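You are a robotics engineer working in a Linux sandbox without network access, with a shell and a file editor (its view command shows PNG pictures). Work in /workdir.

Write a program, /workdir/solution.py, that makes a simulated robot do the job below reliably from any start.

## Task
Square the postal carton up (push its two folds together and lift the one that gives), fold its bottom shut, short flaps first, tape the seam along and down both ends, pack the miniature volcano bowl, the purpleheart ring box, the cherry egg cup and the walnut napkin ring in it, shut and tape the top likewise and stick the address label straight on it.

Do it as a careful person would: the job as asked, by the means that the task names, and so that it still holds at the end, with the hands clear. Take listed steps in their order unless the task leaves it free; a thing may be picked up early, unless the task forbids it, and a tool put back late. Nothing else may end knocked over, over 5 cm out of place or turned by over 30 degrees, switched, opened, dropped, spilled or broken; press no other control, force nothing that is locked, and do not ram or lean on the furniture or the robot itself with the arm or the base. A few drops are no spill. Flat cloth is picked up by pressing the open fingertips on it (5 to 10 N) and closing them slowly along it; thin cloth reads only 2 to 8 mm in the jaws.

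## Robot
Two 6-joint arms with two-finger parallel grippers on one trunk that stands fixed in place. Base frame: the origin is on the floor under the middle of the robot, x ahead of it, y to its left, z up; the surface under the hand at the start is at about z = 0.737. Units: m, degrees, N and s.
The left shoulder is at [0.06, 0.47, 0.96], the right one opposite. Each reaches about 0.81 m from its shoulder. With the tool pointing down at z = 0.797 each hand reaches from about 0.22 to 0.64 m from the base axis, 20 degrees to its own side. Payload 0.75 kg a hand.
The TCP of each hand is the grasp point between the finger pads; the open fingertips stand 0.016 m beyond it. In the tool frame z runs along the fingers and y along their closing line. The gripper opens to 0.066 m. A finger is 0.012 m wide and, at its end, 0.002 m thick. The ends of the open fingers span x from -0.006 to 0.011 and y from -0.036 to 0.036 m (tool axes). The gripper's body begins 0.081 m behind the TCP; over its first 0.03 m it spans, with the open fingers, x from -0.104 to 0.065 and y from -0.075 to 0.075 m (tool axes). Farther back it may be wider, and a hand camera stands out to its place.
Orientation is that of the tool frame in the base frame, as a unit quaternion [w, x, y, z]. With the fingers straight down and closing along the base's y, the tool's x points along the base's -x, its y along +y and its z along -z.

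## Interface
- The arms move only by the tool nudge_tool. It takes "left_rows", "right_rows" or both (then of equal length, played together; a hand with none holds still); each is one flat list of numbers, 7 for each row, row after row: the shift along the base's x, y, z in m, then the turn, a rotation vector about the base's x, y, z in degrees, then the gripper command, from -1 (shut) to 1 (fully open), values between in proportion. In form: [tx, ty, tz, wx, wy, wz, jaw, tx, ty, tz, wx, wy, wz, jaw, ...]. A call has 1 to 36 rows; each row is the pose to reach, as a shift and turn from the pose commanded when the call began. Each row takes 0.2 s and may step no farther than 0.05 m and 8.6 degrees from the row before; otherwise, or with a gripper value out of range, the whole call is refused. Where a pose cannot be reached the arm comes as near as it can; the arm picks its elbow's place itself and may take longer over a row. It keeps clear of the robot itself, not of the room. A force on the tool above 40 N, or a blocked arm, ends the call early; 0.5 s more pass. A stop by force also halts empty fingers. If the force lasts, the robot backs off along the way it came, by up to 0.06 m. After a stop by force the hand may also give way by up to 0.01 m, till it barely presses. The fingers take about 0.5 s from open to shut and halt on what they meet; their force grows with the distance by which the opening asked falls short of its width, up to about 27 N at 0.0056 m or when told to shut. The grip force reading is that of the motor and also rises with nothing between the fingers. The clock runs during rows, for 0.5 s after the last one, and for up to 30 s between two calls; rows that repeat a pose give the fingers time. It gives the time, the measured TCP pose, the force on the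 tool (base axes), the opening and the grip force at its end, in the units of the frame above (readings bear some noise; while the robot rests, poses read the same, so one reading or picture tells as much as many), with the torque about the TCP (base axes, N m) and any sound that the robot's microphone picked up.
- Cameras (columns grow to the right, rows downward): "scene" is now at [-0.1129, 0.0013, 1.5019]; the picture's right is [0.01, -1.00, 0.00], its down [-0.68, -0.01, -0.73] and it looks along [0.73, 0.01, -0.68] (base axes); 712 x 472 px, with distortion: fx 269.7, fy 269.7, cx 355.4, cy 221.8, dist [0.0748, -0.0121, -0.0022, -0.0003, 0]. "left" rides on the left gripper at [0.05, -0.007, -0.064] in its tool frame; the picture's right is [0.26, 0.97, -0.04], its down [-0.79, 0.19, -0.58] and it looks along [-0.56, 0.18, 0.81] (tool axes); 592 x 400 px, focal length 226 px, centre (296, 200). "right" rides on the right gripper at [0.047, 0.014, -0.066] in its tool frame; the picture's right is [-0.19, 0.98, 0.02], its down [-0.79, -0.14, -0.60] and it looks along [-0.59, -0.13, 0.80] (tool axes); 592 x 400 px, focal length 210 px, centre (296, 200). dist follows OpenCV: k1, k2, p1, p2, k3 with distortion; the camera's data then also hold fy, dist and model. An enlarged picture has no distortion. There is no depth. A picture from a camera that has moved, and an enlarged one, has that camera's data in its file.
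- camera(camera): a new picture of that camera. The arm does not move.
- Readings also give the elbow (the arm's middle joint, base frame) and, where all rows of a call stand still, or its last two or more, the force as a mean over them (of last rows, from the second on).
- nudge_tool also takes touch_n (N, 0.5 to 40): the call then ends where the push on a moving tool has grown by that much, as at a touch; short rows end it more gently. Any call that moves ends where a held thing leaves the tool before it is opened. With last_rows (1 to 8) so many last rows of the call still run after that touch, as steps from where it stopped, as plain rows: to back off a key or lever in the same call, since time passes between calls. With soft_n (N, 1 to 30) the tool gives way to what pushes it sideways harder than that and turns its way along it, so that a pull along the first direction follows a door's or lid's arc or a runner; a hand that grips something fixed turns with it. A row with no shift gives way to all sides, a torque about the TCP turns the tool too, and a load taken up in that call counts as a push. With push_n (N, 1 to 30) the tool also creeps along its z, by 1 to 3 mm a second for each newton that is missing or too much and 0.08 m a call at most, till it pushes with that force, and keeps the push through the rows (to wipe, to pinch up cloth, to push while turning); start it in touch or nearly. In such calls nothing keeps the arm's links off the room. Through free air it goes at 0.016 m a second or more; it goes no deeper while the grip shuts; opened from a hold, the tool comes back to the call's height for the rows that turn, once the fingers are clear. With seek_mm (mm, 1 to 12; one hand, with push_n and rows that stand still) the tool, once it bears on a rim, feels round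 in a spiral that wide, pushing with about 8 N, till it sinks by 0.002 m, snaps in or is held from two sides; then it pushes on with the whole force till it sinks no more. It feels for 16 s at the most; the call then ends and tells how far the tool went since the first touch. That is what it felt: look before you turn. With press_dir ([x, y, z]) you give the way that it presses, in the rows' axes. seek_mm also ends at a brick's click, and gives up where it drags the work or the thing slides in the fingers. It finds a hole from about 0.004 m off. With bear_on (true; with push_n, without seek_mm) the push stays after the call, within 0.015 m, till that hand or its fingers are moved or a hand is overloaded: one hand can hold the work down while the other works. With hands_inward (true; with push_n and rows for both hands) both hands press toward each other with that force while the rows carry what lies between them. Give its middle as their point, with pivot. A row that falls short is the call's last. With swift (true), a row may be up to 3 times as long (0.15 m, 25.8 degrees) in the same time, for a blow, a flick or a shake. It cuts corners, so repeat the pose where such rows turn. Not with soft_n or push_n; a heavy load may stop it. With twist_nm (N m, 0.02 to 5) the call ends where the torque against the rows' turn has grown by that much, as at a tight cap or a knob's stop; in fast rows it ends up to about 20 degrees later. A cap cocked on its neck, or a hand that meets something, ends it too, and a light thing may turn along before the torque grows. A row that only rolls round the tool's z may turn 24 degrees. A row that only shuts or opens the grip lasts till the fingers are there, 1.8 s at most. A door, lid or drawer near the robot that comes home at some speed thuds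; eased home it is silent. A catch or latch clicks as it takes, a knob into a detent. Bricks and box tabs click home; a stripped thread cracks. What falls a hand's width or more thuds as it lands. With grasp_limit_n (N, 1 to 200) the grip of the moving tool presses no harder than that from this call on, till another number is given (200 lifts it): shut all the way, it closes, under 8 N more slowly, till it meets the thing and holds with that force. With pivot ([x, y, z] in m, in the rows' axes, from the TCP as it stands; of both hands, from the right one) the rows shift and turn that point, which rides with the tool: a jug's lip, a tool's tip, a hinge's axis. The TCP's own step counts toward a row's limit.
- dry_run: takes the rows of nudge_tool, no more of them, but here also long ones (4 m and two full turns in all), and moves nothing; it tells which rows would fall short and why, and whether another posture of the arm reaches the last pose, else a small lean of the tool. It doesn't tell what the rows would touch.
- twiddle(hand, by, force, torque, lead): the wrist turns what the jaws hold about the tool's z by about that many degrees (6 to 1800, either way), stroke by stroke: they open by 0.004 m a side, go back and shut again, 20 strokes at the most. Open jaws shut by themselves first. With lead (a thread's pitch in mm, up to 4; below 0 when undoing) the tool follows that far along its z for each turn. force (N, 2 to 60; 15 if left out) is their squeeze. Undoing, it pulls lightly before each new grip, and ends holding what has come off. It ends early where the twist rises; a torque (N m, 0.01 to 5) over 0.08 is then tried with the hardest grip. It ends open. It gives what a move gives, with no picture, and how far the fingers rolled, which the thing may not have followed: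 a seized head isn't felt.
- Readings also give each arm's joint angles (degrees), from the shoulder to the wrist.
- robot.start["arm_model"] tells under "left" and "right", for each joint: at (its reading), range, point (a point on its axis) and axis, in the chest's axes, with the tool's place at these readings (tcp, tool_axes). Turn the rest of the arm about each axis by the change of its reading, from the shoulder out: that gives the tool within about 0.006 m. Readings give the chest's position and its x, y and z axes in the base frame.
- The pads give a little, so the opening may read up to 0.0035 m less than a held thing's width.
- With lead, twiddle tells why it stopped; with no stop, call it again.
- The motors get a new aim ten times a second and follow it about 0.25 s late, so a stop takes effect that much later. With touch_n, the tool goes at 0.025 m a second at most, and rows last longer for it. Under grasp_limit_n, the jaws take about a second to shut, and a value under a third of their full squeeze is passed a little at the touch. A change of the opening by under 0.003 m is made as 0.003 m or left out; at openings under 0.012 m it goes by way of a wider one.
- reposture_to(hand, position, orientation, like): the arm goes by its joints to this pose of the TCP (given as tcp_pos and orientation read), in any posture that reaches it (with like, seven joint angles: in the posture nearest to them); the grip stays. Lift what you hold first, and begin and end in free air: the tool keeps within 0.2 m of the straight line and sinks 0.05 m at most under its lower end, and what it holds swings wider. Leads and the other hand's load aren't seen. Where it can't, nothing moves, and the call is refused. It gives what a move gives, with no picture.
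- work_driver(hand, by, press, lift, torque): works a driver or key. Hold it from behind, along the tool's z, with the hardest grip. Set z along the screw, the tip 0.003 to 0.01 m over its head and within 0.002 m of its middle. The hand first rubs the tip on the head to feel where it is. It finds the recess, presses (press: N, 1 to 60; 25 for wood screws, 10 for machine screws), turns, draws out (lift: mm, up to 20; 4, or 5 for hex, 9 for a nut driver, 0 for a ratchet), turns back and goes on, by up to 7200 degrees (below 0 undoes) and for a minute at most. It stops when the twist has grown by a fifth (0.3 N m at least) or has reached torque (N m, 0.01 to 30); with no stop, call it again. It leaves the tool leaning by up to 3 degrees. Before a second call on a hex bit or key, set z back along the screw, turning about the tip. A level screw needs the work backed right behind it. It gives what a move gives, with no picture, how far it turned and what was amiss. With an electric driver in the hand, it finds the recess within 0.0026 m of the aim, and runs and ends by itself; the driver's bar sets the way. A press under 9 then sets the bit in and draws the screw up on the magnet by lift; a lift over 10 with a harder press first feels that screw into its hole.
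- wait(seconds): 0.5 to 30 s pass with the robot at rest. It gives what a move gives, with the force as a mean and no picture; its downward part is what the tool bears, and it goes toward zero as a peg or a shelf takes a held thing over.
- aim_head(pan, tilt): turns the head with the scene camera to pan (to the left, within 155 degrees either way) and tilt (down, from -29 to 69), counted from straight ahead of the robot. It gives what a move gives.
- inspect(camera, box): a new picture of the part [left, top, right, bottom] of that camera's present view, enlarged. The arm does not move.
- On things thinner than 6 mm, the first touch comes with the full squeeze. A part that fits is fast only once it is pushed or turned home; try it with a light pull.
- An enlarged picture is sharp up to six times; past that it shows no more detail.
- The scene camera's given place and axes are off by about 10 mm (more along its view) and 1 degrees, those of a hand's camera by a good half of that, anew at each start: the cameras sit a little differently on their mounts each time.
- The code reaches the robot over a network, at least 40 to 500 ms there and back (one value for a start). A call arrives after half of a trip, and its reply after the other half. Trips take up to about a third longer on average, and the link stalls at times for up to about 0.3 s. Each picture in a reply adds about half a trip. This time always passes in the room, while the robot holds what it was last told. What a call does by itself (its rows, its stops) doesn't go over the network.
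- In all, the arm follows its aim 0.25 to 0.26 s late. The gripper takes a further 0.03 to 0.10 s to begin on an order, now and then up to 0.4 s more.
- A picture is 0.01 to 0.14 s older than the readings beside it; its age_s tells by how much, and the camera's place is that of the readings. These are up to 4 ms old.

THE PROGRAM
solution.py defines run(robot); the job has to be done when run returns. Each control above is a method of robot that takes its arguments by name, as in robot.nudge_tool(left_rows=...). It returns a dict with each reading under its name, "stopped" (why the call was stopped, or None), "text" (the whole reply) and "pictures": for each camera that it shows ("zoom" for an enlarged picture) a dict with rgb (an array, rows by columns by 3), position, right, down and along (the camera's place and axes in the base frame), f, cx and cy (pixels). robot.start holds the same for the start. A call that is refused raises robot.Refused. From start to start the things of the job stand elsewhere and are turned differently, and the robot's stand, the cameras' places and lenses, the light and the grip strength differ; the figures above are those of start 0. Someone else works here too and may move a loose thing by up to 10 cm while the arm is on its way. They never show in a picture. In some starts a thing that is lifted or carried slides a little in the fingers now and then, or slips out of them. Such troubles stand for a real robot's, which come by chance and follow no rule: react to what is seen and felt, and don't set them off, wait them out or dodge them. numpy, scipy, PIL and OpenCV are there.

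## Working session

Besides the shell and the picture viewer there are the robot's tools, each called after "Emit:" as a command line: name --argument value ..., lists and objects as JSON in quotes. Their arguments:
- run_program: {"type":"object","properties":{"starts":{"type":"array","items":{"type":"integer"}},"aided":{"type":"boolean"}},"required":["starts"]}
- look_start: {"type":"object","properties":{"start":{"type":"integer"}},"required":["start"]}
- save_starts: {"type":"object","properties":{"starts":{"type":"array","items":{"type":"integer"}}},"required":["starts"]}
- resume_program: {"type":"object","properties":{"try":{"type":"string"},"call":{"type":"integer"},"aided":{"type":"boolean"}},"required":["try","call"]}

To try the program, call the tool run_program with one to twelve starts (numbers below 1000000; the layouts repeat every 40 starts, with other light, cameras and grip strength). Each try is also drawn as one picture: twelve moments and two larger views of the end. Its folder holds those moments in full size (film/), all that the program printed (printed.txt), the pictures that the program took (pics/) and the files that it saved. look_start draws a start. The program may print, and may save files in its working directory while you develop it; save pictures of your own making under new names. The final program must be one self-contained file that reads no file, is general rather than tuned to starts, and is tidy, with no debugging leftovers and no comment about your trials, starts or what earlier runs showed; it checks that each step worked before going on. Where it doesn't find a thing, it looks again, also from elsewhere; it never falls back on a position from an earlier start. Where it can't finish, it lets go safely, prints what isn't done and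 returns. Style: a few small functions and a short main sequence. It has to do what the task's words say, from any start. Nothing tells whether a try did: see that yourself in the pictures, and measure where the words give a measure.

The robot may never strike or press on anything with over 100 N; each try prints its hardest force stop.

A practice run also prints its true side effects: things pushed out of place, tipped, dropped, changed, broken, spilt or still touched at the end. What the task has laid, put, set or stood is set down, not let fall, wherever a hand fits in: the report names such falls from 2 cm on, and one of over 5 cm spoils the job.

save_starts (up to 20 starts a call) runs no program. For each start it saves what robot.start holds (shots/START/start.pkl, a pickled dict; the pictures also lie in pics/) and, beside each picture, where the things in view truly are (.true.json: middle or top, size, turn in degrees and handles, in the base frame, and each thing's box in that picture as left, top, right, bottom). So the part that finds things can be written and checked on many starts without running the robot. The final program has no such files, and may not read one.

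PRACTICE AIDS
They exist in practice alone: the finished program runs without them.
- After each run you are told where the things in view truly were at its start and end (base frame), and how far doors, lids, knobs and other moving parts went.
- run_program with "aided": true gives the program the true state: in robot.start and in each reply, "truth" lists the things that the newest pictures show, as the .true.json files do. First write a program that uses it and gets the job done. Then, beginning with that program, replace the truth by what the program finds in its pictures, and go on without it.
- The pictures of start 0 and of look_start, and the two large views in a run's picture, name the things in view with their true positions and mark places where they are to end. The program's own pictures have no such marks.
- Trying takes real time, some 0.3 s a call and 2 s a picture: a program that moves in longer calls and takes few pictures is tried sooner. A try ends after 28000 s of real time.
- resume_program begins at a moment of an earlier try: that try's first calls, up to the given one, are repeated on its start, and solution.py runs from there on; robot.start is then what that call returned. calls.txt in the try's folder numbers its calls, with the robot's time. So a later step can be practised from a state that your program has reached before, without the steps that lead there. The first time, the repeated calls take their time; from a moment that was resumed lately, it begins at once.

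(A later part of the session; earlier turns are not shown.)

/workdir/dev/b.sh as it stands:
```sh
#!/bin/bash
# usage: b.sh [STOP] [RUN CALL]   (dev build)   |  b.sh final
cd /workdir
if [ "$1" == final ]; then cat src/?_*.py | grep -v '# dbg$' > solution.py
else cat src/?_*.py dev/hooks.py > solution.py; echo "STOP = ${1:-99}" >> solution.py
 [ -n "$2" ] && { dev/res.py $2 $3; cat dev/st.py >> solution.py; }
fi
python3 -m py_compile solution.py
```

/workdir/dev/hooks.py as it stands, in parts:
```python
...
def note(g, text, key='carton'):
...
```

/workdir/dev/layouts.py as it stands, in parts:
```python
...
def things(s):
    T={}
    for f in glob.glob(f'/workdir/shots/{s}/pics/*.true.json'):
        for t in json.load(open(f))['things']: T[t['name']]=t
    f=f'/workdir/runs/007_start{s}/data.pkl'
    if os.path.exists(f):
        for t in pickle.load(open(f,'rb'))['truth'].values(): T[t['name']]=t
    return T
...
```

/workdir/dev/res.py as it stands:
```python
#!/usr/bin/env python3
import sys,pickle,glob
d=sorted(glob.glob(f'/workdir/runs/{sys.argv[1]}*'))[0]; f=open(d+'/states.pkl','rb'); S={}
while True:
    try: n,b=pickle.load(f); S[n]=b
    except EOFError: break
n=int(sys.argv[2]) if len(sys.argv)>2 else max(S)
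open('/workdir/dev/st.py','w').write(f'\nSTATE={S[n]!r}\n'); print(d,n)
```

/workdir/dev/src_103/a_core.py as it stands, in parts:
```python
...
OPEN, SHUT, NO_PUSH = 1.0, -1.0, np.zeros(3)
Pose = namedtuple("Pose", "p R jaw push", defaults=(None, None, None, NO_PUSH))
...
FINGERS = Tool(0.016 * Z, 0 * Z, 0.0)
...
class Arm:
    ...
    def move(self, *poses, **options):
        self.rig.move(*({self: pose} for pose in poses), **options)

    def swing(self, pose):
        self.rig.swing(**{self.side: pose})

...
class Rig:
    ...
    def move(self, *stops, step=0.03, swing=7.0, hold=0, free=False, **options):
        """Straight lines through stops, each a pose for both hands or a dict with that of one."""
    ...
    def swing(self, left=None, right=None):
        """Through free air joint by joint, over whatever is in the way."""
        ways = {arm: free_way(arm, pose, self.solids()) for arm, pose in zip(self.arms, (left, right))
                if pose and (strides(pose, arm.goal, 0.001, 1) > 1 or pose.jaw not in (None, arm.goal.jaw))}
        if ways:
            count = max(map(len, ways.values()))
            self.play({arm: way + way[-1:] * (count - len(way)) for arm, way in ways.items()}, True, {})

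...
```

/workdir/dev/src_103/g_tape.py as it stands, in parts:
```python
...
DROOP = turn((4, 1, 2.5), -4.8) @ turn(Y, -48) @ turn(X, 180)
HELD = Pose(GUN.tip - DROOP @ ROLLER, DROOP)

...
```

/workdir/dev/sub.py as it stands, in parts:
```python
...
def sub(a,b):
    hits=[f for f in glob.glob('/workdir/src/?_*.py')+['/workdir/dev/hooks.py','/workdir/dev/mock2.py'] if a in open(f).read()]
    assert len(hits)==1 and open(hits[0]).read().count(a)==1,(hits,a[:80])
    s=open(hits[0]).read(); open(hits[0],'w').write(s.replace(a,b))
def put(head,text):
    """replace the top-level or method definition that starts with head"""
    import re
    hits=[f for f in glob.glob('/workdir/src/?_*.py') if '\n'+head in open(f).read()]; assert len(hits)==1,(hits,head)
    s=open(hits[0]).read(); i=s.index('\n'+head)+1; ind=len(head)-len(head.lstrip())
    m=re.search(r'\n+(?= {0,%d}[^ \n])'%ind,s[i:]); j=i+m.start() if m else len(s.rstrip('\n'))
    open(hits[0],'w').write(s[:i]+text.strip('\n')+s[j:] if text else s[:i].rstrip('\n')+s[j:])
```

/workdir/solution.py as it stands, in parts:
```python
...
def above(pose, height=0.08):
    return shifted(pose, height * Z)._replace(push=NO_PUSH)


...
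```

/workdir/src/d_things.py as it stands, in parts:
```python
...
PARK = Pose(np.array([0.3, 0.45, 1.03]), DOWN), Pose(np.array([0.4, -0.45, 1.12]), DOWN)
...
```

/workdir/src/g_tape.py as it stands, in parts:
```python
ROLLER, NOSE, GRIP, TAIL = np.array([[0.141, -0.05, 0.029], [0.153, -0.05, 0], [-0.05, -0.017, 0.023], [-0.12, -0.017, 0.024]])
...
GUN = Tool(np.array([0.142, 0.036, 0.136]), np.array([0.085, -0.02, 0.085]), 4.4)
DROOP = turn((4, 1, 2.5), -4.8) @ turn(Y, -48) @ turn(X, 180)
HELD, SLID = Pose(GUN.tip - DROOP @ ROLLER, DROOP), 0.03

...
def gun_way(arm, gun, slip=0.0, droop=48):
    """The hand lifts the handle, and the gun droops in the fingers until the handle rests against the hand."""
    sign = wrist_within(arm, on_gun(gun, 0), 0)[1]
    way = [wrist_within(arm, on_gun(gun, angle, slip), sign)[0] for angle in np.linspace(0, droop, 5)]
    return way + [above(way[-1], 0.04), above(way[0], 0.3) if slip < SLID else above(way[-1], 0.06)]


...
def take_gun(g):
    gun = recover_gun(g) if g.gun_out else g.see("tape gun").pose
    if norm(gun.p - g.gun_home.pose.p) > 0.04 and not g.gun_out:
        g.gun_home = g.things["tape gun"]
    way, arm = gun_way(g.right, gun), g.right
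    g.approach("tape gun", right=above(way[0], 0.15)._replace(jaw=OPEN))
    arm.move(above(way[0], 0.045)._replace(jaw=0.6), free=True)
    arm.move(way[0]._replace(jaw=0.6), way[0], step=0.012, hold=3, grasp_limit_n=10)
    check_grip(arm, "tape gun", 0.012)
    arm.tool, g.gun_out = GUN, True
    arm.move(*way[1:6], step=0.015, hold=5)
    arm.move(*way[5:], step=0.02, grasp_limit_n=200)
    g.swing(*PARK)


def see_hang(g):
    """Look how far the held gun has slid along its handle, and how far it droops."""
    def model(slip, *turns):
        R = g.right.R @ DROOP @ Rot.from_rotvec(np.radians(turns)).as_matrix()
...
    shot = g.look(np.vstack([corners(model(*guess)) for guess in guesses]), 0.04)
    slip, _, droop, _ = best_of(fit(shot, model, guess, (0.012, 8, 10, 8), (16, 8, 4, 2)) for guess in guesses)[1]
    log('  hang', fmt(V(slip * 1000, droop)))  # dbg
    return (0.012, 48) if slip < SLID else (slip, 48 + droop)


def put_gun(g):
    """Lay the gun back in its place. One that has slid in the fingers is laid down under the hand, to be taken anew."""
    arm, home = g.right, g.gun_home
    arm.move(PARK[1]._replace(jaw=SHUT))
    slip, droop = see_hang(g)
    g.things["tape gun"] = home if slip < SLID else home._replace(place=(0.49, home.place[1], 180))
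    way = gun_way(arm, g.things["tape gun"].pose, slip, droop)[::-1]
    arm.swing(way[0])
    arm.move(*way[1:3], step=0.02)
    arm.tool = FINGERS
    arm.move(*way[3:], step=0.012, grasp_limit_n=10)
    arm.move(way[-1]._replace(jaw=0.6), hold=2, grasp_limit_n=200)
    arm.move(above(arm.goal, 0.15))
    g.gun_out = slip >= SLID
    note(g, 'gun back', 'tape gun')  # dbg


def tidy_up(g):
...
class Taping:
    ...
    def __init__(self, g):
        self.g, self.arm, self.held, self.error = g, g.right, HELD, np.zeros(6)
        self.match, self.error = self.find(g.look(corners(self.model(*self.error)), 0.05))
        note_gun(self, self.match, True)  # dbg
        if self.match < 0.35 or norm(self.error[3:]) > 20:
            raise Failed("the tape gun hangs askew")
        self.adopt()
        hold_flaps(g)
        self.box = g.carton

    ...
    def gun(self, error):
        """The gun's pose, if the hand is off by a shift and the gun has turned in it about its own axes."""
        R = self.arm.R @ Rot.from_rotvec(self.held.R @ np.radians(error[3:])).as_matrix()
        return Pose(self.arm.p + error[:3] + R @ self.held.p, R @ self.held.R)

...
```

Emit:
resume_program --try "111_start232" --call 294 --aided true

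```text
start 232: the program ran to its end; ended at 664 s after 98 calls; force stops 0; side effects: none; picture: runs/114_start232/film.png
truly, at the start (base frame, m): postal carton middle [0.387, -0.12, 0.736], turned -85.0 degrees; miniature volcano bowl middle [0.354, 0.169, 0.744], turned 24.0 degrees; postal carton inside top [0.343, -0.124, 0.813], turned -85.0 degrees; purpleheart ring box middle [0.426, 0.078, 0.755], turned -48.0 degrees; cherry egg cup middle [0.573, -0.07, 0.753], turned 69.0 degrees; walnut napkin ring middle [0.308, 0.082, 0.751], turned -1.0 degrees; address label middle [0.549, 0.115, 0.809], turned -99.0 degrees; postal carton back wall middle [0.401, -0.269, 0.745], turned to 178.0 degrees (shut 90.0, open 0.0); postal carton back top flap middle [0.489, -0.261, 0.745], turned to 0.0 degrees (shut 90.0, open 0.0); postal carton back bottom flap middle [0.312, -0.277, 0.745], turned to 0.0 degrees (shut 90.0, open 0.0); postal carton left wall middle [0.385, -0.09, 0.743], turned to 2.0 degrees (shut 90.0, open 0.0); postal carton front top flap middle [0.476, -0.112, 0.736], turned to 0.0 degrees (shut 90.0, open 0.0); postal carton front bottom flap middle [0.299, -0.128, 0.736], turned to 0.0 degrees (shut 90.0, open 0.0); postal carton left top flap middle [0.469, -0.083, 0.743], turned to 0.0 degrees (shut 90.0, open 0.0); postal carton left bottom flap middle [0.3, -0.098, 0.743], turned to 0.0 degrees (shut 90.0, open 0.0); red tape gun middle [0.452, -0.437, 0.763], turned -30.0 degrees
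truly, at the end (base frame, m): postal carton middle [0.431, -0.033, 0.861], turned 165.0 degrees; miniature volcano bowl middle [0.354, 0.169, 0.744], turned 24.0 degrees; postal carton inside top [0.41, -0.107, 0.905], turned 165.0 degrees; purpleheart ring box middle [0.43, 0.15, 0.755], turned -49.0 degrees; cherry egg cup middle [0.472, 0.216, 0.753], turned 170.0 degrees; walnut napkin ring middle [0.275, 0.226, 0.751], turned 18.0 degrees; address label middle [0.549, 0.115, 0.809], turned -99.0 degrees; dovetail jaw middle [0.28, 0.531, 0.748], turned 25.0 degrees; dovetail jaw middle [0.404, 0.546, 0.748], turned 51.0 degrees; jaw screw middle [0.343, 0.271, 0.768], turned -177.0 degrees; dovetail jaw middle [0.308, 0.607, 0.748], turned 47.0 degrees; jaw screw middle [0.389, 0.273, 0.768], turned -177.0 degrees; jaw screw middle [0.435, 0.276, 0.768], turned -177.0 degrees; red hex key middle [0.534, 0.281, 0.791], turned -87.0 degrees; screw rack middle [0.435, 0.276, 0.753], turned -87.0 degrees; red tape gun middle [0.446, -0.436, 0.763], turned -30.0 degrees
truly, parts that move: postal carton back wall turns from 90 (shut) to 0 (open) degrees: 178 at the start, 92.5 to 178 on the way, 92.5 at the end; postal carton back top flap turns from 90 (shut) to 0 (open) degrees: 0 at the start, -1.3 to 2.7 on the way, 1.4 at the end; postal carton back bottom flap turns from 90 (shut) to 0 (open) degrees: 0 at the start, 0 to 90.3 on the way, 90.2 at the end; postal carton left wall turns from 90 (shut) to 0 (open) degrees: 2 at the start, 2 to 87.5 on the way, 87.5 at the end; postal carton front top flap turns from 90 (shut) to 0 (open) degrees: 0 at the start, 0 to 1.9 on the way, 0.3 at the end; postal carton front bottom flap turns from 90 (shut) to 0 (open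) degrees: 0 at the start, 0 to 90.3 on the way, 90.3 at the end; postal carton left top flap turns from 90 (shut) to 0 (open) degrees: 0 at the start, 0 to 0 on the way, -0 at the end; postal carton left bottom flap turns from 90 (shut) to 0 (open) degrees: 0 at the start, 0 to 92.4 on the way, 90 at the end
```

```bash
cd /workdir && grep -v "miss\|^<rip" runs/114_start232/log.txt | cut -c1-200 | head -50
```

```text
== 4 tape #0 call 284 t 501 cpu 1
  297 0.65 held 149 32 133 rot 4 -3 2 e 2 8 1
  301 carton 0.32 403 -101 -19 93 80 91 88 90 | e 2 -6 yaw 162 tilt 90 a 87 bb90 bf79 bl90 br90
<snap>   hang 11 -3
  383 gun back: 446 -436 763 yaw -30 tilt 0 z -2 56 tip 386 -426 154 | l 2 2 -3 F 1 1 -2 g 53 | r -1 0 -3 F -0 0 -3 g 53
  386 carton 0.44 409 -113 -16 93 90 90 90 90 | e ? yaw 165 tilt 90 a -1 
  387 carton 0.45 409 -113 -16 93 90 90 90 90 | e ? yaw 165 tilt 90 a -1 
  covered 83 79 79 79 79 83 82 85 84 86 89 91
  covered 82 81 78 80 79 79 79 78 78 77 79 78
  covered 61 62 61 63 63 63 64 59 56 53 50 51
== 5 run #0 call 392 t 664 cpu 22
DONE
```

```bash
cd /workdir && dev/b.sh 5 111_start232 284 && cat >> solution.py <<'E'
_take, _way = take_gun, gun_way
def take_gun(g):
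    global gun_way
    if g.attempt < 2:
        s = (0.085, 0.04)[g.attempt]
        def gun_way(arm, gun):
            w = _way(arm, gun, s, 50)
            return w[:5] + [above(w[4], 0.04), above(w[0], 0.34)]
    try: _take(g)
    finally: gun_way = _way
E
```

```text
/workdir/runs/111_start232 284
```

Emit:
resume_program --try "111_start232" --call 284 --aided true

```text
start 232: the program ran to its end; ended at 929 s after 267 calls; force stops 0; side effects: none; picture: runs/115_start232/film.png
truly, at the start (base frame, m): postal carton middle [0.387, -0.12, 0.736], turned -85.0 degrees; miniature volcano bowl middle [0.354, 0.169, 0.744], turned 24.0 degrees; postal carton inside top [0.343, -0.124, 0.813], turned -85.0 degrees; purpleheart ring box middle [0.426, 0.078, 0.755], turned -48.0 degrees; cherry egg cup middle [0.573, -0.07, 0.753], turned 69.0 degrees; walnut napkin ring middle [0.308, 0.082, 0.751], turned -1.0 degrees; address label middle [0.549, 0.115, 0.809], turned -99.0 degrees; postal carton back wall middle [0.401, -0.269, 0.745], turned to 178.0 degrees (shut 90.0, open 0.0); postal carton back top flap middle [0.489, -0.261, 0.745], turned to 0.0 degrees (shut 90.0, open 0.0); postal carton back bottom flap middle [0.312, -0.277, 0.745], turned to 0.0 degrees (shut 90.0, open 0.0); postal carton left wall middle [0.385, -0.09, 0.743], turned to 2.0 degrees (shut 90.0, open 0.0); postal carton front top flap middle [0.476, -0.112, 0.736], turned to 0.0 degrees (shut 90.0, open 0.0); postal carton front bottom flap middle [0.299, -0.128, 0.736], turned to 0.0 degrees (shut 90.0, open 0.0); postal carton left top flap middle [0.469, -0.083, 0.743], turned to 0.0 degrees (shut 90.0, open 0.0); postal carton left bottom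 flap middle [0.3, -0.098, 0.743], turned to 0.0 degrees (shut 90.0, open 0.0); red tape gun middle [0.452, -0.437, 0.763], turned -30.0 degrees
truly, at the end (base frame, m): postal carton middle [0.421, -0.031, 0.861], turned 165.0 degrees; miniature volcano bowl middle [0.354, 0.169, 0.744], turned 24.0 degrees; postal carton inside top [0.4, -0.105, 0.905], turned 165.0 degrees; purpleheart ring box middle [0.43, 0.15, 0.755], turned -49.0 degrees; cherry egg cup middle [0.472, 0.216, 0.753], turned 170.0 degrees; walnut napkin ring middle [0.275, 0.226, 0.751], turned 18.0 degrees; address label middle [0.549, 0.115, 0.809], turned -99.0 degrees; dovetail jaw middle [0.28, 0.531, 0.748], turned 25.0 degrees; jaw screw middle [0.343, 0.271, 0.768], turned -177.0 degrees; dovetail jaw middle [0.404, 0.546, 0.748], turned 51.0 degrees; dovetail jaw middle [0.308, 0.607, 0.748], turned 47.0 degrees; jaw screw middle [0.389, 0.273, 0.768], turned -177.0 degrees; jaw screw middle [0.435, 0.276, 0.768], turned -177.0 degrees; red hex key middle [0.534, 0.281, 0.791], turned -87.0 degrees; screw rack middle [0.435, 0.276, 0.753], turned -87.0 degrees; red tape gun middle [0.442, -0.443, 0.763], turned -35.0 degrees
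truly, parts that move: postal carton back wall turns from 90 (shut) to 0 (open) degrees: 178 at the start, 92.5 to 178 on the way, 92.5 at the end; postal carton back top flap turns from 90 (shut) to 0 (open) degrees: 0 at the start, -1.5 to 4.1 on the way, 1.6 at the end; postal carton back bottom flap turns from 90 (shut) to 0 (open) degrees: 0 at the start, 0 to 90.3 on the way, 90.2 at the end; postal carton left wall turns from 90 (shut) to 0 (open) degrees: 2 at the start, 2 to 87.5 on the way, 87.5 at the end; postal carton front top flap turns from 90 (shut) to 0 (open) degrees: 0 at the start, 0 to 2 on the way, 1.8 at the end; postal carton front bottom flap turns from 90 (shut) to 0 (open) degrees: 0 at the start, 0 to 90.4 on the way, 90.3 at the end; postal carton left top flap turns from 90 (shut) to 0 (open) degrees: 0 at the start, 0 to 0 on the way, -0 at the end; postal carton left bottom flap turns from 90 (shut) to 0 (open) degrees: 0 at the start, 0 to 92.4 on the way, 90 at the end
```

```bash
cd /workdir && grep -v "miss\|^<rip" runs/115_start232/log.txt | cut -c1-200 | head -70
```

```text
== 4 tape #0 call 284 t 501 cpu 1
  285 tape gun 0.76 451 -440 -33 | e -2 -6 yaw -33
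  search tape gun 0.38 0.76
  292 tape gun 0.77 451 -440 -33
  301 0.18 held 149 25 133 rot 37 -9 8 e 99 48 146
  302 FAILED the tape gun hangs askew @1524: 421 -47 861 yaw 162 tilt 90 a -1 bb52
  !! limit 303 right 1 sing 99 3 7 0 47 4 125 3 _run_code:88/let_go:1667/lift_clear:1659
  hang 98 35
  312 gun back: 508 -429 763 yaw 179 tilt 0 z -2 56 tip 638 -425 152 | r -1 1 -5 F -9 0 -2 g 53
  320 carton 0.43 396 -125 -19 92 53 93 54 92 | e 2 -6 yaw 162 tilt 90 a 87 bb52
  321 carton 0.27 396 -125 -19 92 90 90 90 90 | e 2 -6 yaw 162 tilt 90 a 87 bb52
  covered -6 -6 -6 -8 -6 -26 -31 -36 -6 -6 -7 8
  covered 1 3 1 1 1 2 1 1 2 1 0 -1
== 4 tape #1 call 322 t 571 cpu 8
  323 tape gun 0.74 506 -437 178
  !! fallen gun 506 -437 736 0 0 100
  325 tape gun 0.73 506 -437 178 | e -2 -8 yaw 179
  !! limit 329 right -99 sing 79 5 41 0 25 4 114 7 88/tape:1523/take_gun:1845/take_gun:1349
  ! 329 right hand out of reach, approached as far as the arm can: row 9 (row 9: the arm is stretched; short by 0.013 m and 3.0 degrees)
  332 FAILED a move was cut short @1523: 421 -47 861 yaw 162 tilt 90 a 87 bl92 | r 2 -7 -12 F -3 -0 -3 g 22
  !! limit 333 right -99 sing 99 5 31 0 20 0 117 8 _run_code:88/let_go:1667/lift_clear:1659
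  hang 50 33
  341 gun back: 503 -428 763 yaw 174 tilt 0 z -2 56 tip 587 -427 153 | r -4 -1 -4 F 1 -1 -2 g 53
  349 carton 0.43 396 -125 -19 92 53 93 54 92 | e ? yaw 162 tilt 90 a -1 bb52
  350 carton 0.27 396 -125 -19 92 90 90 90 90 | e ? yaw 162 tilt 90 a -1 bb52
  covered -6 -6 -6 -7 -6 -24 -32 -35 -4 -5 -5 9
  covered 1 1 1 1 1 1 0 0 -0 -1 1 1
== 4 tape #2 call 351 t 621 cpu 12
  352 tape gun 0.74 501 -435 173
  !! fallen gun 501 -435 736 0 0 100
  354 tape gun 0.74 501 -435 173 | e -2 -7 yaw 174
  ! 357 stopped in row 3 (right hand): the held thing left the tool
  362 0.63 held 79 39 183 rot 5 17 3 e 9 3 8
  366 carton 0.33 400 -106 -16 93 92 100 89 90 | e 2 -6 yaw 164 tilt 90 a 88 bb90 bf80 bl90 br90
<snap>   hang 17 16
  452 gun back: 454 -441 763 yaw -31 tilt 0 z -2 56 tip 390 -425 158 | l 2 -1 3 F 1 -0 -3 g 53 | r 2 1 1 F -0 0 -3 g 53
  455 carton 0.44 399 -112 -17 93 90 90 90 90 | e ? yaw 164 tilt 90 a -1 bb90
  456 carton 0.44 399 -112 -17 93 90 90 90 90 | e ? yaw 164 tilt 90 a -1 bb90
  covered 81 77 79 81 81 81 82 80 82 84 90 91
  covered 83 80 77 74 79 78 78 77 76 77 80 77
  covered 26 29 25 20 15 14 14 15 14 13 12 6
== 4 tape #3 call 461 t 783 cpu 34
  462 tape gun 0.78 452 -447 -31 | e -2 -6 yaw -31
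  465 tape gun 0.63 452 -447 -31 | e -2 -6 yaw -31
  472 0.65 held 150 32 133 rot 2 -3 2 e 2 9 1
  476 carton 0.30 399 -111 -16 93 89 87 87 88 | e 2 -6 yaw 164 tilt 90 a 88 bb90 bf90 bl90 br90
<snap>   hang 12 -4
  542 gun back: 442 -443 763 yaw -35 tilt 0 z -2 56 tip 388 -426 155 | l -1 -0 -1 F 0 -1 -3 g 53 | r 0 1 -2 F 0 -0 -2 g 53
  545 carton 0.44 399 -110 -16 93 90 90 90 90 | e ? yaw 165 tilt 90 a -1 
  546 carton 0.44 399 -110 -16 93 90 90 90 90 | e ? yaw 165 tilt 90 a -1 
  covered 81 80 80 80 80 82 80 82 85 86 87 92
  covered 82 78 80 78 79 80 79 78 77 74 79 81
  covered 71 74 72 71 73 73 70 66 61 60 62 62
== 5 run #3 call 551 t 929 cpu 52
DONE
```

```bash
cd /workdir/dev && python3 - <<'E'
from sub import *
sub('''    return way + [above(way[-1], 0.04), above(way[0], 0.3) if slip < SLID else above(way[-1], 0.06)]''','''    return way + [above(way[-1], 0.04)]''')
sub('''HELD, SLID = Pose(GUN.tip - DROOP @ ROLLER, DROOP), 0.03''','''HELD = Pose(GUN.tip - DROOP @ ROLLER, DROOP)''')
sub('''    return (0.012, 48) if slip < SLID else (slip, 48 + droop)''','''    return slip, 48 + droop''')
sub('''    arm.move(*way[1:6], step=0.015, hold=5)
    arm.move(*way[5:], step=0.02, grasp_limit_n=200)''','''    arm.move(*way[1:], step=0.015, hold=5)
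    arm.move(way[-1], above(way[0], 0.3), step=0.02, grasp_limit_n=200)''')
put('def put_gun(','''def put_gun(g):
    """Lay the gun back in its place. One that has slid in the fingers is laid down under the hand, to be taken anew."""
    arm, home = g.right, g.gun_home
    arm.move(PARK[1]._replace(jaw=SHUT))
    slip, droop = see_hang(g)
    slid = slip > 0.03 or droop > 58
    g.things["tape gun"] = gun = home._replace(place=(0.475, home.place[1], 180)) if slid else home
    way = (gun_way(arm, gun.pose, slip, droop) if slid else gun_way(arm, gun.pose, 0.012))[::-1]
    arm.swing(above(way[0], 0.03) if slid else above(way[-1], 0.3))
    arm.move(*way[:2], step=0.02)
    arm.tool = FINGERS
    arm.move(*way[2:], step=0.012, grasp_limit_n=10)
    arm.move(way[-1]._replace(jaw=0.6), hold=2, grasp_limit_n=200)
    arm.move(above(arm.goal, 0.15))
    g.gun_out = slid
    note(g, 'gun back', 'tape gun')  # dbg
''')
sub('''norm(self.error[3:]) > 20:''','''norm(self.error[3:]) > 14:''')
E
cd .. && sed -n '/^def take_gun/,/^def on_lid/p' src/g_tape.py; cat dev/M.sh; grep -n "see_hang\|Taping\|gun" dev/mock*.py | head
```

```text
def take_gun(g):
    gun = recover_gun(g) if g.gun_out else g.see("tape gun").pose
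    if norm(gun.p - g.gun_home.pose.p) > 0.04 and not g.gun_out:
        g.gun_home = g.things["tape gun"]
    way, arm = gun_way(g.right, gun), g.right
    g.approach("tape gun", right=above(way[0], 0.15)._replace(jaw=OPEN))
    arm.move(above(way[0], 0.045)._replace(jaw=0.6), free=True)
    arm.move(way[0]._replace(jaw=0.6), way[0], step=0.012, hold=3, grasp_limit_n=10)
    check_grip(arm, "tape gun", 0.012)
    arm.tool, g.gun_out = GUN, True
    arm.move(*way[1:], step=0.015, hold=5)
    arm.move(way[-1], above(way[0], 0.3), step=0.02, grasp_limit_n=200)
    g.swing(*PARK)


def see_hang(g):
    """Look how far the held gun has slid along its handle, and how far it droops."""
    def model(slip, *turns):
        R = g.right.R @ DROOP @ Rot.from_rotvec(np.radians(turns)).as_matrix()
        return placed(rigid_shape("tape gun"), Pose(g.right.p - R @ (GRIP - slip * X), R))
    guesses = (0.012, 0, 0, 0), (0.04, 0, 25, 0), (0.08, 0, 35, 0)
    shot = g.look(np.vstack([corners(model(*guess)) for guess in guesses]), 0.04)
    slip, _, droop, _ = best_of(fit(shot, model, guess, (0.012, 8, 10, 8), (16, 8, 4, 2)) for guess in guesses)[1]
    log('  hang', fmt(V(slip * 1000, droop)))  # dbg
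    return slip, 48 + droop


def put_gun(g):
    """Lay the gun back in its place. One that has slid in the fingers is laid down under the hand, to be taken anew."""
    arm, home = g.right, g.gun_home
    arm.move(PARK[1]._replace(jaw=SHUT))
    slip, droop = see_hang(g)
    slid = slip > 0.03 or droop > 58
    g.things["tape gun"] = gun = home._replace(place=(0.475, home.place[1], 180)) if slid else home
    way = (gun_way(arm, gun.pose, slip, droop) if slid else gun_way(arm, gun.pose, 0.012))[::-1]
    arm.swing(above(way[0], 0.03) if slid else above(way[-1], 0.3))
    arm.move(*way[:2], step=0.02)
    arm.tool = FINGERS
    arm.move(*way[2:], step=0.012, grasp_limit_n=10)
    arm.move(way[-1]._replace(jaw=0.6), hold=2, grasp_limit_n=200)
    arm.move(above(arm.goal, 0.15))
    g.gun_out = slid
    note(g, 'gun back', 'tape gun')  # dbg


def tidy_up(g):
    if g.gun_out:
        take_gun(g)
        put_gun(g)


def on_lid(box, along, across, force=0.0):
#!/bin/bash
cd /workdir; echo ${@:-0 1 2 3 4 5 6 7 8 9 10 11 14 15 17 18 19 23 25 26 28} | tr ' ' '\n' | OMP_NUM_THREADS=1 xargs -P2 -I{} sh -c "python3 dev/mock2.py {} 2>&1 | grep -E '!!|ABORT|rror|FAIL|line ' | sed 's/^/{}/'"
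dev/mock2.py:8:miss=[k for k in('postal carton','tape gun','label','screw rack',*ITEMS) if k not in T]
dev/mock2.py:19:        if 'swing' not in W: skip+=['carton']+['tape gun']*('tape' in W)+['label feeder']*('take_label' in W)
```

```bash
cd /workdir && grep -n "reposture\|wait" runs/103_start37/calls.txt | tr '\n' ';'; echo; cat dev/pp.py; ls runs/103_start37/pics | head -5; sed -n 1,45p dev/mock2.py | cut -c1-220
```

```text
138:138 219.5 s reposture_to;139:139 221.1 s wait;142:142 226.6 s wait;215:215 357.1 s wait;218:218 363.6 s wait;251:251 414.2 s wait;258:258 447.8 s wait;280:280 515.8 s wait;289:289 544.7 s wait;387:387 693.7 s reposture_to;388:388 695.3 s wait;391:391 699.7 s wait;451:451 859.1 s wait;458:458 880.5 s wait;465:465 901.9 s wait;472:472 923.6 s wait;479:479 944.9 s wait;486:486 966.2 s wait;539:539 1082.0 s wait;542:542 1088.0 s wait;661:661 1326.8 s wait;670:670 1356.8 s wait;687:687 1414.9 s reposture_to;688:688 1415.7 s reposture_to;689:689 1417.2 s wait;692:692 1421.6 s wait;731:731 1482.9 s reposture_to;732:732 1484.5 s wait;735:735 1488.9 s wait;753:753 1538.8 s wait;756:756 1543.2 s wait;782:782 1596.3 s reposture_to;783:783 1597.1 s reposture_to;784:784 1598.7 s wait;787:787 1603.0 s wait;
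# pp.py RUN picno... -> pics/m.png (any build)
import sys,glob,cv2,numpy as np
from PIL import Image
run=sys.argv[1]; N=sys.argv[2:]; c=2 if len(N)<=4 else 3 if len(N)<=9 else 4; w=1320//c; h=w*2//3
ims=[cv2.putText(cv2.resize(np.array(Image.open(glob.glob(f'/workdir/runs/{run}/pics/{int(n):03d}_*.png')[0]).convert('RGB')),(w,h),interpolation=cv2.INTER_AREA),n,(2,16),0,.55,(255,255,0),2) for n in N]
ims+=[0*ims[0]]*(-len(ims)%c)
Image.fromarray(np.vstack([np.hstack(ims[i:i+c]) for i in range(0,len(ims),c)])).save('/workdir/pics/m.png')
000_left.json
000_left.png
000_right.json
000_right.png
000_scene.json
import sys,os,pickle,json,glob,numpy as np
sys.path.insert(0,'/workdir/dev'); from layouts import things
s=sys.argv[1]; os.makedirs(f'/tmp/m{s}',exist_ok=True); os.chdir(f'/tmp/m{s}')
exec(compile(''.join(open(f).read() for f in sorted(glob.glob('/workdir/src/?_*.py'))+['/workdir/dev/hooks.py']),'/workdir/solution.py','exec'))
T={_name(k):v for k,v in things(s).items()}
for f in glob.glob(f'/workdir/runs/*_start{s}/truth.pkl'):
    for t in pickle.load(open(f,'rb')).values(): T.setdefault(_name(t['name']),t)
miss=[k for k in('postal carton','tape gun','label','screw rack',*ITEMS) if k not in T]
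if miss: print(s,'missing',miss); sys.exit()
class Refused(Exception): pass
class Mock:
    Refused=Refused
    def __init__(m):
        m.start=pickle.load(open(f'/workdir/shots/{s}/start.pkl','rb')); m.r=dict(m.start,text='',stopped=None); m.r['pictures']=dict(m.r['pictures'],zoom=dict(m.r['pictures']['scene'],rgb=np.zeros((20,30,3),np.uint8)))
    def nudge_tool(m,**k):
        L=sys._getframe(3).f_locals; g=_G; W=[f.name for f in traceback.extract_stack()]
        f=sys._getframe(); skip=[]
        while f: skip+=[f.f_locals['name']] if f.f_code.co_name in('pick','put') else []; f=f.f_back
        if 'swing' not in W: skip+=['carton']+['tape gun']*('tape' in W)+['label feeder']*('take_label' in W)
        for a,P in L['rows'].items():
            q=a.q; worst=(9,''); S={n:[t.solid] if n in (*ITEMS,'carton') else [bounds([p],t.place[2]) for p in t.parts] for n,t in g.things.items() if n not in skip}; S['back']=[TABLE_BACK]
            for x,_ in P[:L['count']]:
                q2=a.angles(x)
                if q2 is not None and abs(q2-q).max()>45: log('  !! jump',a.side,fmt(q),'->',fmt(q2),where())
                q=q if q2 is None else q2
                worst=min(worst,(clearance(x,[PLATFORM])-1e-6,'platform'),*((clearance(x,v),n) for n,v in S.items()))
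            if worst[0]<.004: log('  !! near',a.side,worst[1],round(worst[0]*1000),where())
            m.r.update({a.side+'_tcp_pos':x.p,a.side+'_orientation':np.roll(Rot.from_matrix(x.R).as_quat(),1),a.side+'_joint angles':q,a.side+'_finger_gap':max(.04,(x.jaw+1)*.033),a.side+'_contact_force':V(0,0,20*(balls(
        return dict(m.r)
    def __getattr__(m,n): return lambda **k: dict(m.r)
def see(g,name,guesses=None):
    g.table=T['postal carton']['foot_top_z'][0]; G=guesses or [g.things[name]]
    t=G[-2] if len(G)==5 else G[-1] if len(G)==3 else G[0]
    if name not in g.things:
        r=T[{'carton':'postal carton','label feeder':'label'}.get(name,name)]; c=V(*r['centre']); yaw=r.get('yaw',0)+90*(name=='label feeder')
        if name=='carton': c=c+.075*heading(yaw)
        if name=='screw rack': yaw+=90
        t=t._replace(place=(*c[:2],yaw,*t.place[3:]),table=g.table)
    g.things[name]=t; g.matches[name]=1; return t
Worker.see=see; Worker.look_closely=lambda g,name,G:(1,G[0]); NOTES=False
calibrate=lambda g:0; near_edge=lambda g:(.08,.28) if s in("6","10") else (0,.27 if s in("0","4","20","21","23") else .24)
fit=lambda shot,model,guess,*a,**k:(1,np.array(guess,float)); covered=lambda *a:True; seen=lambda *a:0
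if len(sys.argv)>2: STOP=int(sys.argv[2])
run(Mock()); os.system(f"echo '#' {s}; grep -E '!!|FAILED|Error|ABORT|line |  (shift|place|in|label yaw|stand) ' log.txt | cut -c1-150 | uniq | head -40")
```

```bash
cd /workdir && for r in 103 107 111; do ls -d runs/${r}_start* | sed 's/.*start//' | awk '{printf "%d ", $1%40}'; echo; done; dev/b.sh >/dev/null; timeout 500 dev/M.sh 0 6 7 13 25 31 32 38
```

```text
30 31 32 33 34 35 36 37 38 39 
0 2 7 12 16 19 30 31 35 37 38 37 
4 8 17 18 24 25 27 32 33 34 36 37 
```

Emit:
run_program --starts '[37,241,243,245,246,249,250,251,253,254,255,272]' --aided true

```text
start 37: the program ran to its end; ended at 1357 s after 743 calls; force stops 0; side effects: none; picture: runs/116_start37/film.png
truly, at the start (base frame, m): postal carton middle [0.436, -0.135, 0.736], turned -83.0 degrees; miniature volcano bowl middle [0.504, 0.003, 0.746], turned -122.0 degrees; postal carton inside top [0.392, -0.14, 0.813], turned -83.0 degrees; purpleheart ring box middle [0.324, 0.14, 0.756], turned 10.0 degrees; cherry egg cup middle [0.514, 0.127, 0.756], turned 144.0 degrees; walnut napkin ring middle [0.384, 0.031, 0.751], turned -77.0 degrees; address label middle [0.606, 0.073, 0.81], turned -84.0 degrees; jaw screw middle [0.446, 0.222, 0.768], turned 178.0 degrees; jaw screw middle [0.492, 0.221, 0.768], turned 178.0 degrees; jaw screw middle [0.538, 0.219, 0.768], turned 178.0 degrees; screw rack middle [0.538, 0.219, 0.753], turned -92.0 degrees; jaw screw middle [0.584, 0.218, 0.768], turned 178.0 degrees; red hex key middle [0.638, 0.216, 0.791], turned -92.0 degrees; postal carton left bottom flap middle [0.349, -0.115, 0.743], turned to 0.0 degrees (shut 90.0, open 0.0); postal carton front bottom flap middle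 [0.348, -0.146, 0.736], turned to 0.0 degrees (shut 90.0, open 0.0); label feeder middle [0.632, 0.076, 0.772], turned -84.0 degrees
truly, at the end (base frame, m): postal carton middle [0.432, -0.019, 0.787], turned -17.0 degrees; miniature volcano bowl middle [0.373, -0.046, 0.753], turned -59.0 degrees; postal carton inside top [0.41, -0.092, 0.742], turned -17.0 degrees; purpleheart ring box middle [0.44, -0.062, 0.762], turned -10.0 degrees; cherry egg cup middle [0.393, -0.112, 0.76], turned -75.0 degrees; walnut napkin ring middle [0.447, -0.141, 0.758], turned 137.0 degrees; address label middle [0.421, -0.067, 0.839], turned -106.0 degrees; dovetail jaw middle [0.377, 0.424, 0.748], turned 7.0 degrees; dovetail jaw middle [0.443, 0.542, 0.748], turned 24.0 degrees; red tape gun middle [0.462, -0.453, 0.763], turned -17.0 degrees; dovetail jaw middle [0.53, 0.49, 0.748], turned 96.0 degrees; jaw screw middle [0.446, 0.222, 0.768], turned 178.0 degrees; jaw screw middle [0.492, 0.221, 0.768], turned 178.0 degrees; jaw screw middle [0.538, 0.219, 0.768], turned 178.0 degrees; dovetail jaw middle [0.578, 0.572, 0.748], turned 104.0 degrees; postal carton back top flap middle [0.401, -0.13, 0.837], turned to 90.2 degrees (shut 90.0, open 0.0)
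truly, parts that move: postal carton left bottom flap turns from 90 (shut) to 0 (open) degrees: 0 at the start, 0 to 154.7 on the way, 89.7 at the end; postal carton front bottom flap turns from 90 (shut) to 0 (open) degrees: 0 at the start, 0 to 90.6 on the way, 90 at the end; postal carton back bottom flap turns from 90 (shut) to 0 (open) degrees: 0 at the start, -8.2 to 90.6 on the way, 90 at the end; postal carton back wall turns from 90 (shut) to 0 (open) degrees: 178 at the start, 45 to 178 on the way, 91 at the end; postal carton left wall turns from 90 (shut) to 0 (open) degrees: 2 at the start, 2 to 135 on the way, 89 at the end; postal carton left top flap turns from 90 (shut) to 0 (open) degrees: 0 at the start, 0 to 151.3 on the way, 90 at the end; postal carton front top flap turns from 90 (shut) to 0 (open) degrees: 0 at the start, -38.6 to 90.3 on the way, 90.3 at the end; postal carton back top flap turns from 90 (shut) to 0 (open) degrees: 0 at the start, -44.4 to 90.3 on the way, 90.2 at the end

start 241: the program ran to its end; ended at 1372 s after 756 calls; force stops 0; side effects: none; picture: runs/116_start241/film.png
truly, at the start (base frame, m): postal carton middle [0.474, -0.067, 0.744], turned -71.0 degrees; miniature volcano bowl middle [0.301, 0.241, 0.752], turned -43.0 degrees; postal carton inside top [0.432, -0.081, 0.821], turned -71.0 degrees; purpleheart ring box middle [0.323, 0.156, 0.764], turned -64.0 degrees; cherry egg cup middle [0.391, 0.23, 0.762], turned -84.0 degrees; walnut napkin ring middle [0.425, 0.111, 0.758], turned -93.0 degrees; address label middle [0.564, 0.174, 0.818], turned -98.0 degrees; postal carton left bottom flap middle [0.384, -0.066, 0.751], turned to 0.0 degrees (shut 90.0, open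 0.0); postal carton front bottom flap middle [0.39, -0.096, 0.744], turned to 0.0 degrees (shut 90.0, open 0.0); postal carton back bottom flap middle [0.44, -0.237, 0.753], turned to 0.0 degrees (shut 90.0, open 0.0); postal carton left wall middle [0.464, -0.038, 0.751], turned to 2.0 degrees (shut 90.0, open 0.0); jaw screw middle [0.352, 0.354, 0.776], turned 170.0 degrees; jaw screw middle [0.397, 0.346, 0.776], turned 170.0 degrees; red hex key middle [0.541, 0.32, 0.799], turned -100.0 degrees; postal carton back wall middle [0.523, -0.208, 0.753], turned to 178.0 degrees (shut 90.0, open 0.0); jaw screw middle [0.488, 0.329, 0.776], turned 170.0 degrees
truly, at the end (base frame, m): postal carton middle [0.432, -0.023, 0.795], turned -19.0 degrees; miniature volcano bowl middle [0.375, -0.053, 0.76], turned -71.0 degrees; postal carton inside top [0.408, -0.095, 0.75], turned -19.0 degrees; purpleheart ring box middle [0.435, -0.069, 0.769], turned -107.0 degrees; cherry egg cup middle [0.387, -0.12, 0.768], turned 69.0 degrees; walnut napkin ring middle [0.447, -0.148, 0.765], turned 27.0 degrees; address label middle [0.419, -0.071, 0.847], turned -107.0 degrees; jaw screw middle [0.352, 0.354, 0.776], turned 170.0 degrees; jaw screw middle [0.397, 0.346, 0.776], turned 170.0 degrees; dovetail jaw middle [0.32, 0.596, 0.756], turned 93.0 degrees; dovetail jaw middle [0.415, 0.542, 0.756], turned 11.0 degrees; screw rack middle [0.443, 0.337, 0.761], turned -100.0 degrees; red hex key middle [0.541, 0.32, 0.799], turned -100.0 degrees; red tape gun middle [0.5, -0.383, 0.771], turned -14.0 degrees; dovetail jaw middle [0.443, 0.669, 0.756], turned 93.0 degrees; postal carton back top flap middle [0.399, -0.133, 0.845], turned to 90.2 degrees (shut 90.0, open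 0.0)
truly, parts that move: postal carton left bottom flap turns from 90 (shut) to 0 (open) degrees: 0 at the start, 0 to 156.5 on the way, 89.7 at the end; postal carton front bottom flap turns from 90 (shut) to 0 (open) degrees: 0 at the start, 0 to 90.6 on the way, 90 at the end; postal carton back bottom flap turns from 90 (shut) to 0 (open) degrees: 0 at the start, -8.5 to 90.6 on the way, 90 at the end; postal carton left wall turns from 90 (shut) to 0 (open) degrees: 2 at the start, 2 to 135 on the way, 88.6 at the end; postal carton back wall turns from 90 (shut) to 0 (open) degrees: 178 at the start, 45 to 178 on the way, 91.4 at the end; postal carton left top flap turns from 90 (shut) to 0 (open) degrees: 0 at the start, 0 to 152.9 on the way, 90.4 at the end; postal carton front top flap turns from 90 (shut) to 0 (open) degrees: 0 at the start, -39.9 to 90.3 on the way, 90.3 at the end; postal carton back top flap turns from 90 (shut) to 0 (open) degrees: 0 at the start, -46.2 to 90.3 on the way, 90.2 at the end

start 243: the program ran to its end; ended at 1537 s after 722 calls; force stops 0; side effects: none; picture: runs/116_start243/film.png
truly, at the start (base frame, m): postal carton middle [0.425, -0.178, 0.744], turned -74.0 degrees; miniature volcano bowl middle [0.326, 0.137, 0.753], turned 116.0 degrees; postal carton inside top [0.382, -0.191, 0.821], turned -74.0 degrees; purpleheart ring box middle [0.481, 0.022, 0.762], turned -69.0 degrees; cherry egg cup middle [0.405, 0.125, 0.762], turned -72.0 degrees; walnut napkin ring middle [0.384, -0.013, 0.758], turned -74.0 degrees; address label middle [0.57, 0.014, 0.817], turned -90.0 degrees; jaw screw middle [0.365, 0.219, 0.776], turned 173.0 degrees; jaw screw middle [0.41, 0.213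, 0.776], turned 173.0 degrees; jaw screw middle [0.456, 0.207, 0.776], turned 173.0 degrees; screw rack middle [0.456, 0.207, 0.761], turned -97.0 degrees; red hex key middle [0.555, 0.194, 0.799], turned -97.0 degrees; jaw screw middle [0.502, 0.201, 0.776], turned 173.0 degrees; postal carton left bottom flap middle [0.335, -0.173, 0.75], turned to 0.0 degrees (shut 90.0, open 0.0); label feeder middle [0.596, 0.014, 0.78], turned -90.0 degrees; postal carton left wall middle [0.416, -0.149, 0.75], turned to 2.0 degrees (shut 90.0, open 0.0)
truly, at the end (base frame, m): postal carton middle [0.432, -0.021, 0.795], turned -17.0 degrees; miniature volcano bowl middle [0.371, -0.051, 0.76], turned -67.0 degrees; postal carton inside top [0.409, -0.095, 0.75], turned -17.0 degrees; purpleheart ring box middle [0.435, -0.067, 0.768], turned -110.0 degrees; cherry egg cup middle [0.39, -0.119, 0.768], turned 65.0 degrees; walnut napkin ring middle [0.447, -0.147, 0.765], turned -128.0 degrees; address label middle [0.418, -0.071, 0.847], turned -108.0 degrees; dovetail jaw middle [0.357, 0.405, 0.756], turned 26.0 degrees; dovetail jaw middle [0.352, 0.503, 0.756], turned 111.0 degrees; jaw screw middle [0.365, 0.219, 0.776], turned 173.0 degrees; red tape gun middle [0.373, -0.529, 0.771], turned 10.0 degrees; jaw screw middle [0.41, 0.213, 0.776], turned 173.0 degrees; dovetail jaw middle [0.55, 0.529, 0.756], turned 60.0 degrees; jaw screw middle [0.456, 0.207, 0.776], turned 173.0 degrees; screw rack middle [0.456, 0.207, 0.761], turned -97.0 degrees; jaw screw middle [0.502, 0.201, 0.776], turned 173.0 degrees
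truly, parts that move: postal carton left bottom flap turns from 90 (shut) to 0 (open) degrees: 0 at the start, 0 to 155.1 on the way, 89.7 at the end; postal carton left wall turns from 90 (shut) to 0 (open) degrees: 2 at the start, 2 to 135 on the way, 88.6 at the end; postal carton back bottom flap turns from 90 (shut) to 0 (open) degrees: 0 at the start, -9 to 90.4 on the way, 90 at the end; postal carton back wall turns from 90 (shut) to 0 (open) degrees: 178 at the start, 45 to 178 on the way, 91.4 at the end; postal carton left top flap turns from 90 (shut) to 0 (open) degrees: 0 at the start, 0 to 149.7 on the way, 90 at the end; postal carton front top flap turns from 90 (shut) to 0 (open) degrees: 0 at the start, -37.8 to 90.3 on the way, 90.3 at the end; postal carton front bottom flap turns from 90 (shut) to 0 (open) degrees: 0 at the start, 0 to 90.4 on the way, 90 at the end; postal carton back top flap turns from 90 (shut) to 0 (open) degrees: 0 at the start, -46.1 to 90.3 on the way, 90.1 at the end

start 245: the program ran to its end; ended at 1661 s after 753 calls; force stops 0; side effects: none; picture: runs/116_start245/film.png
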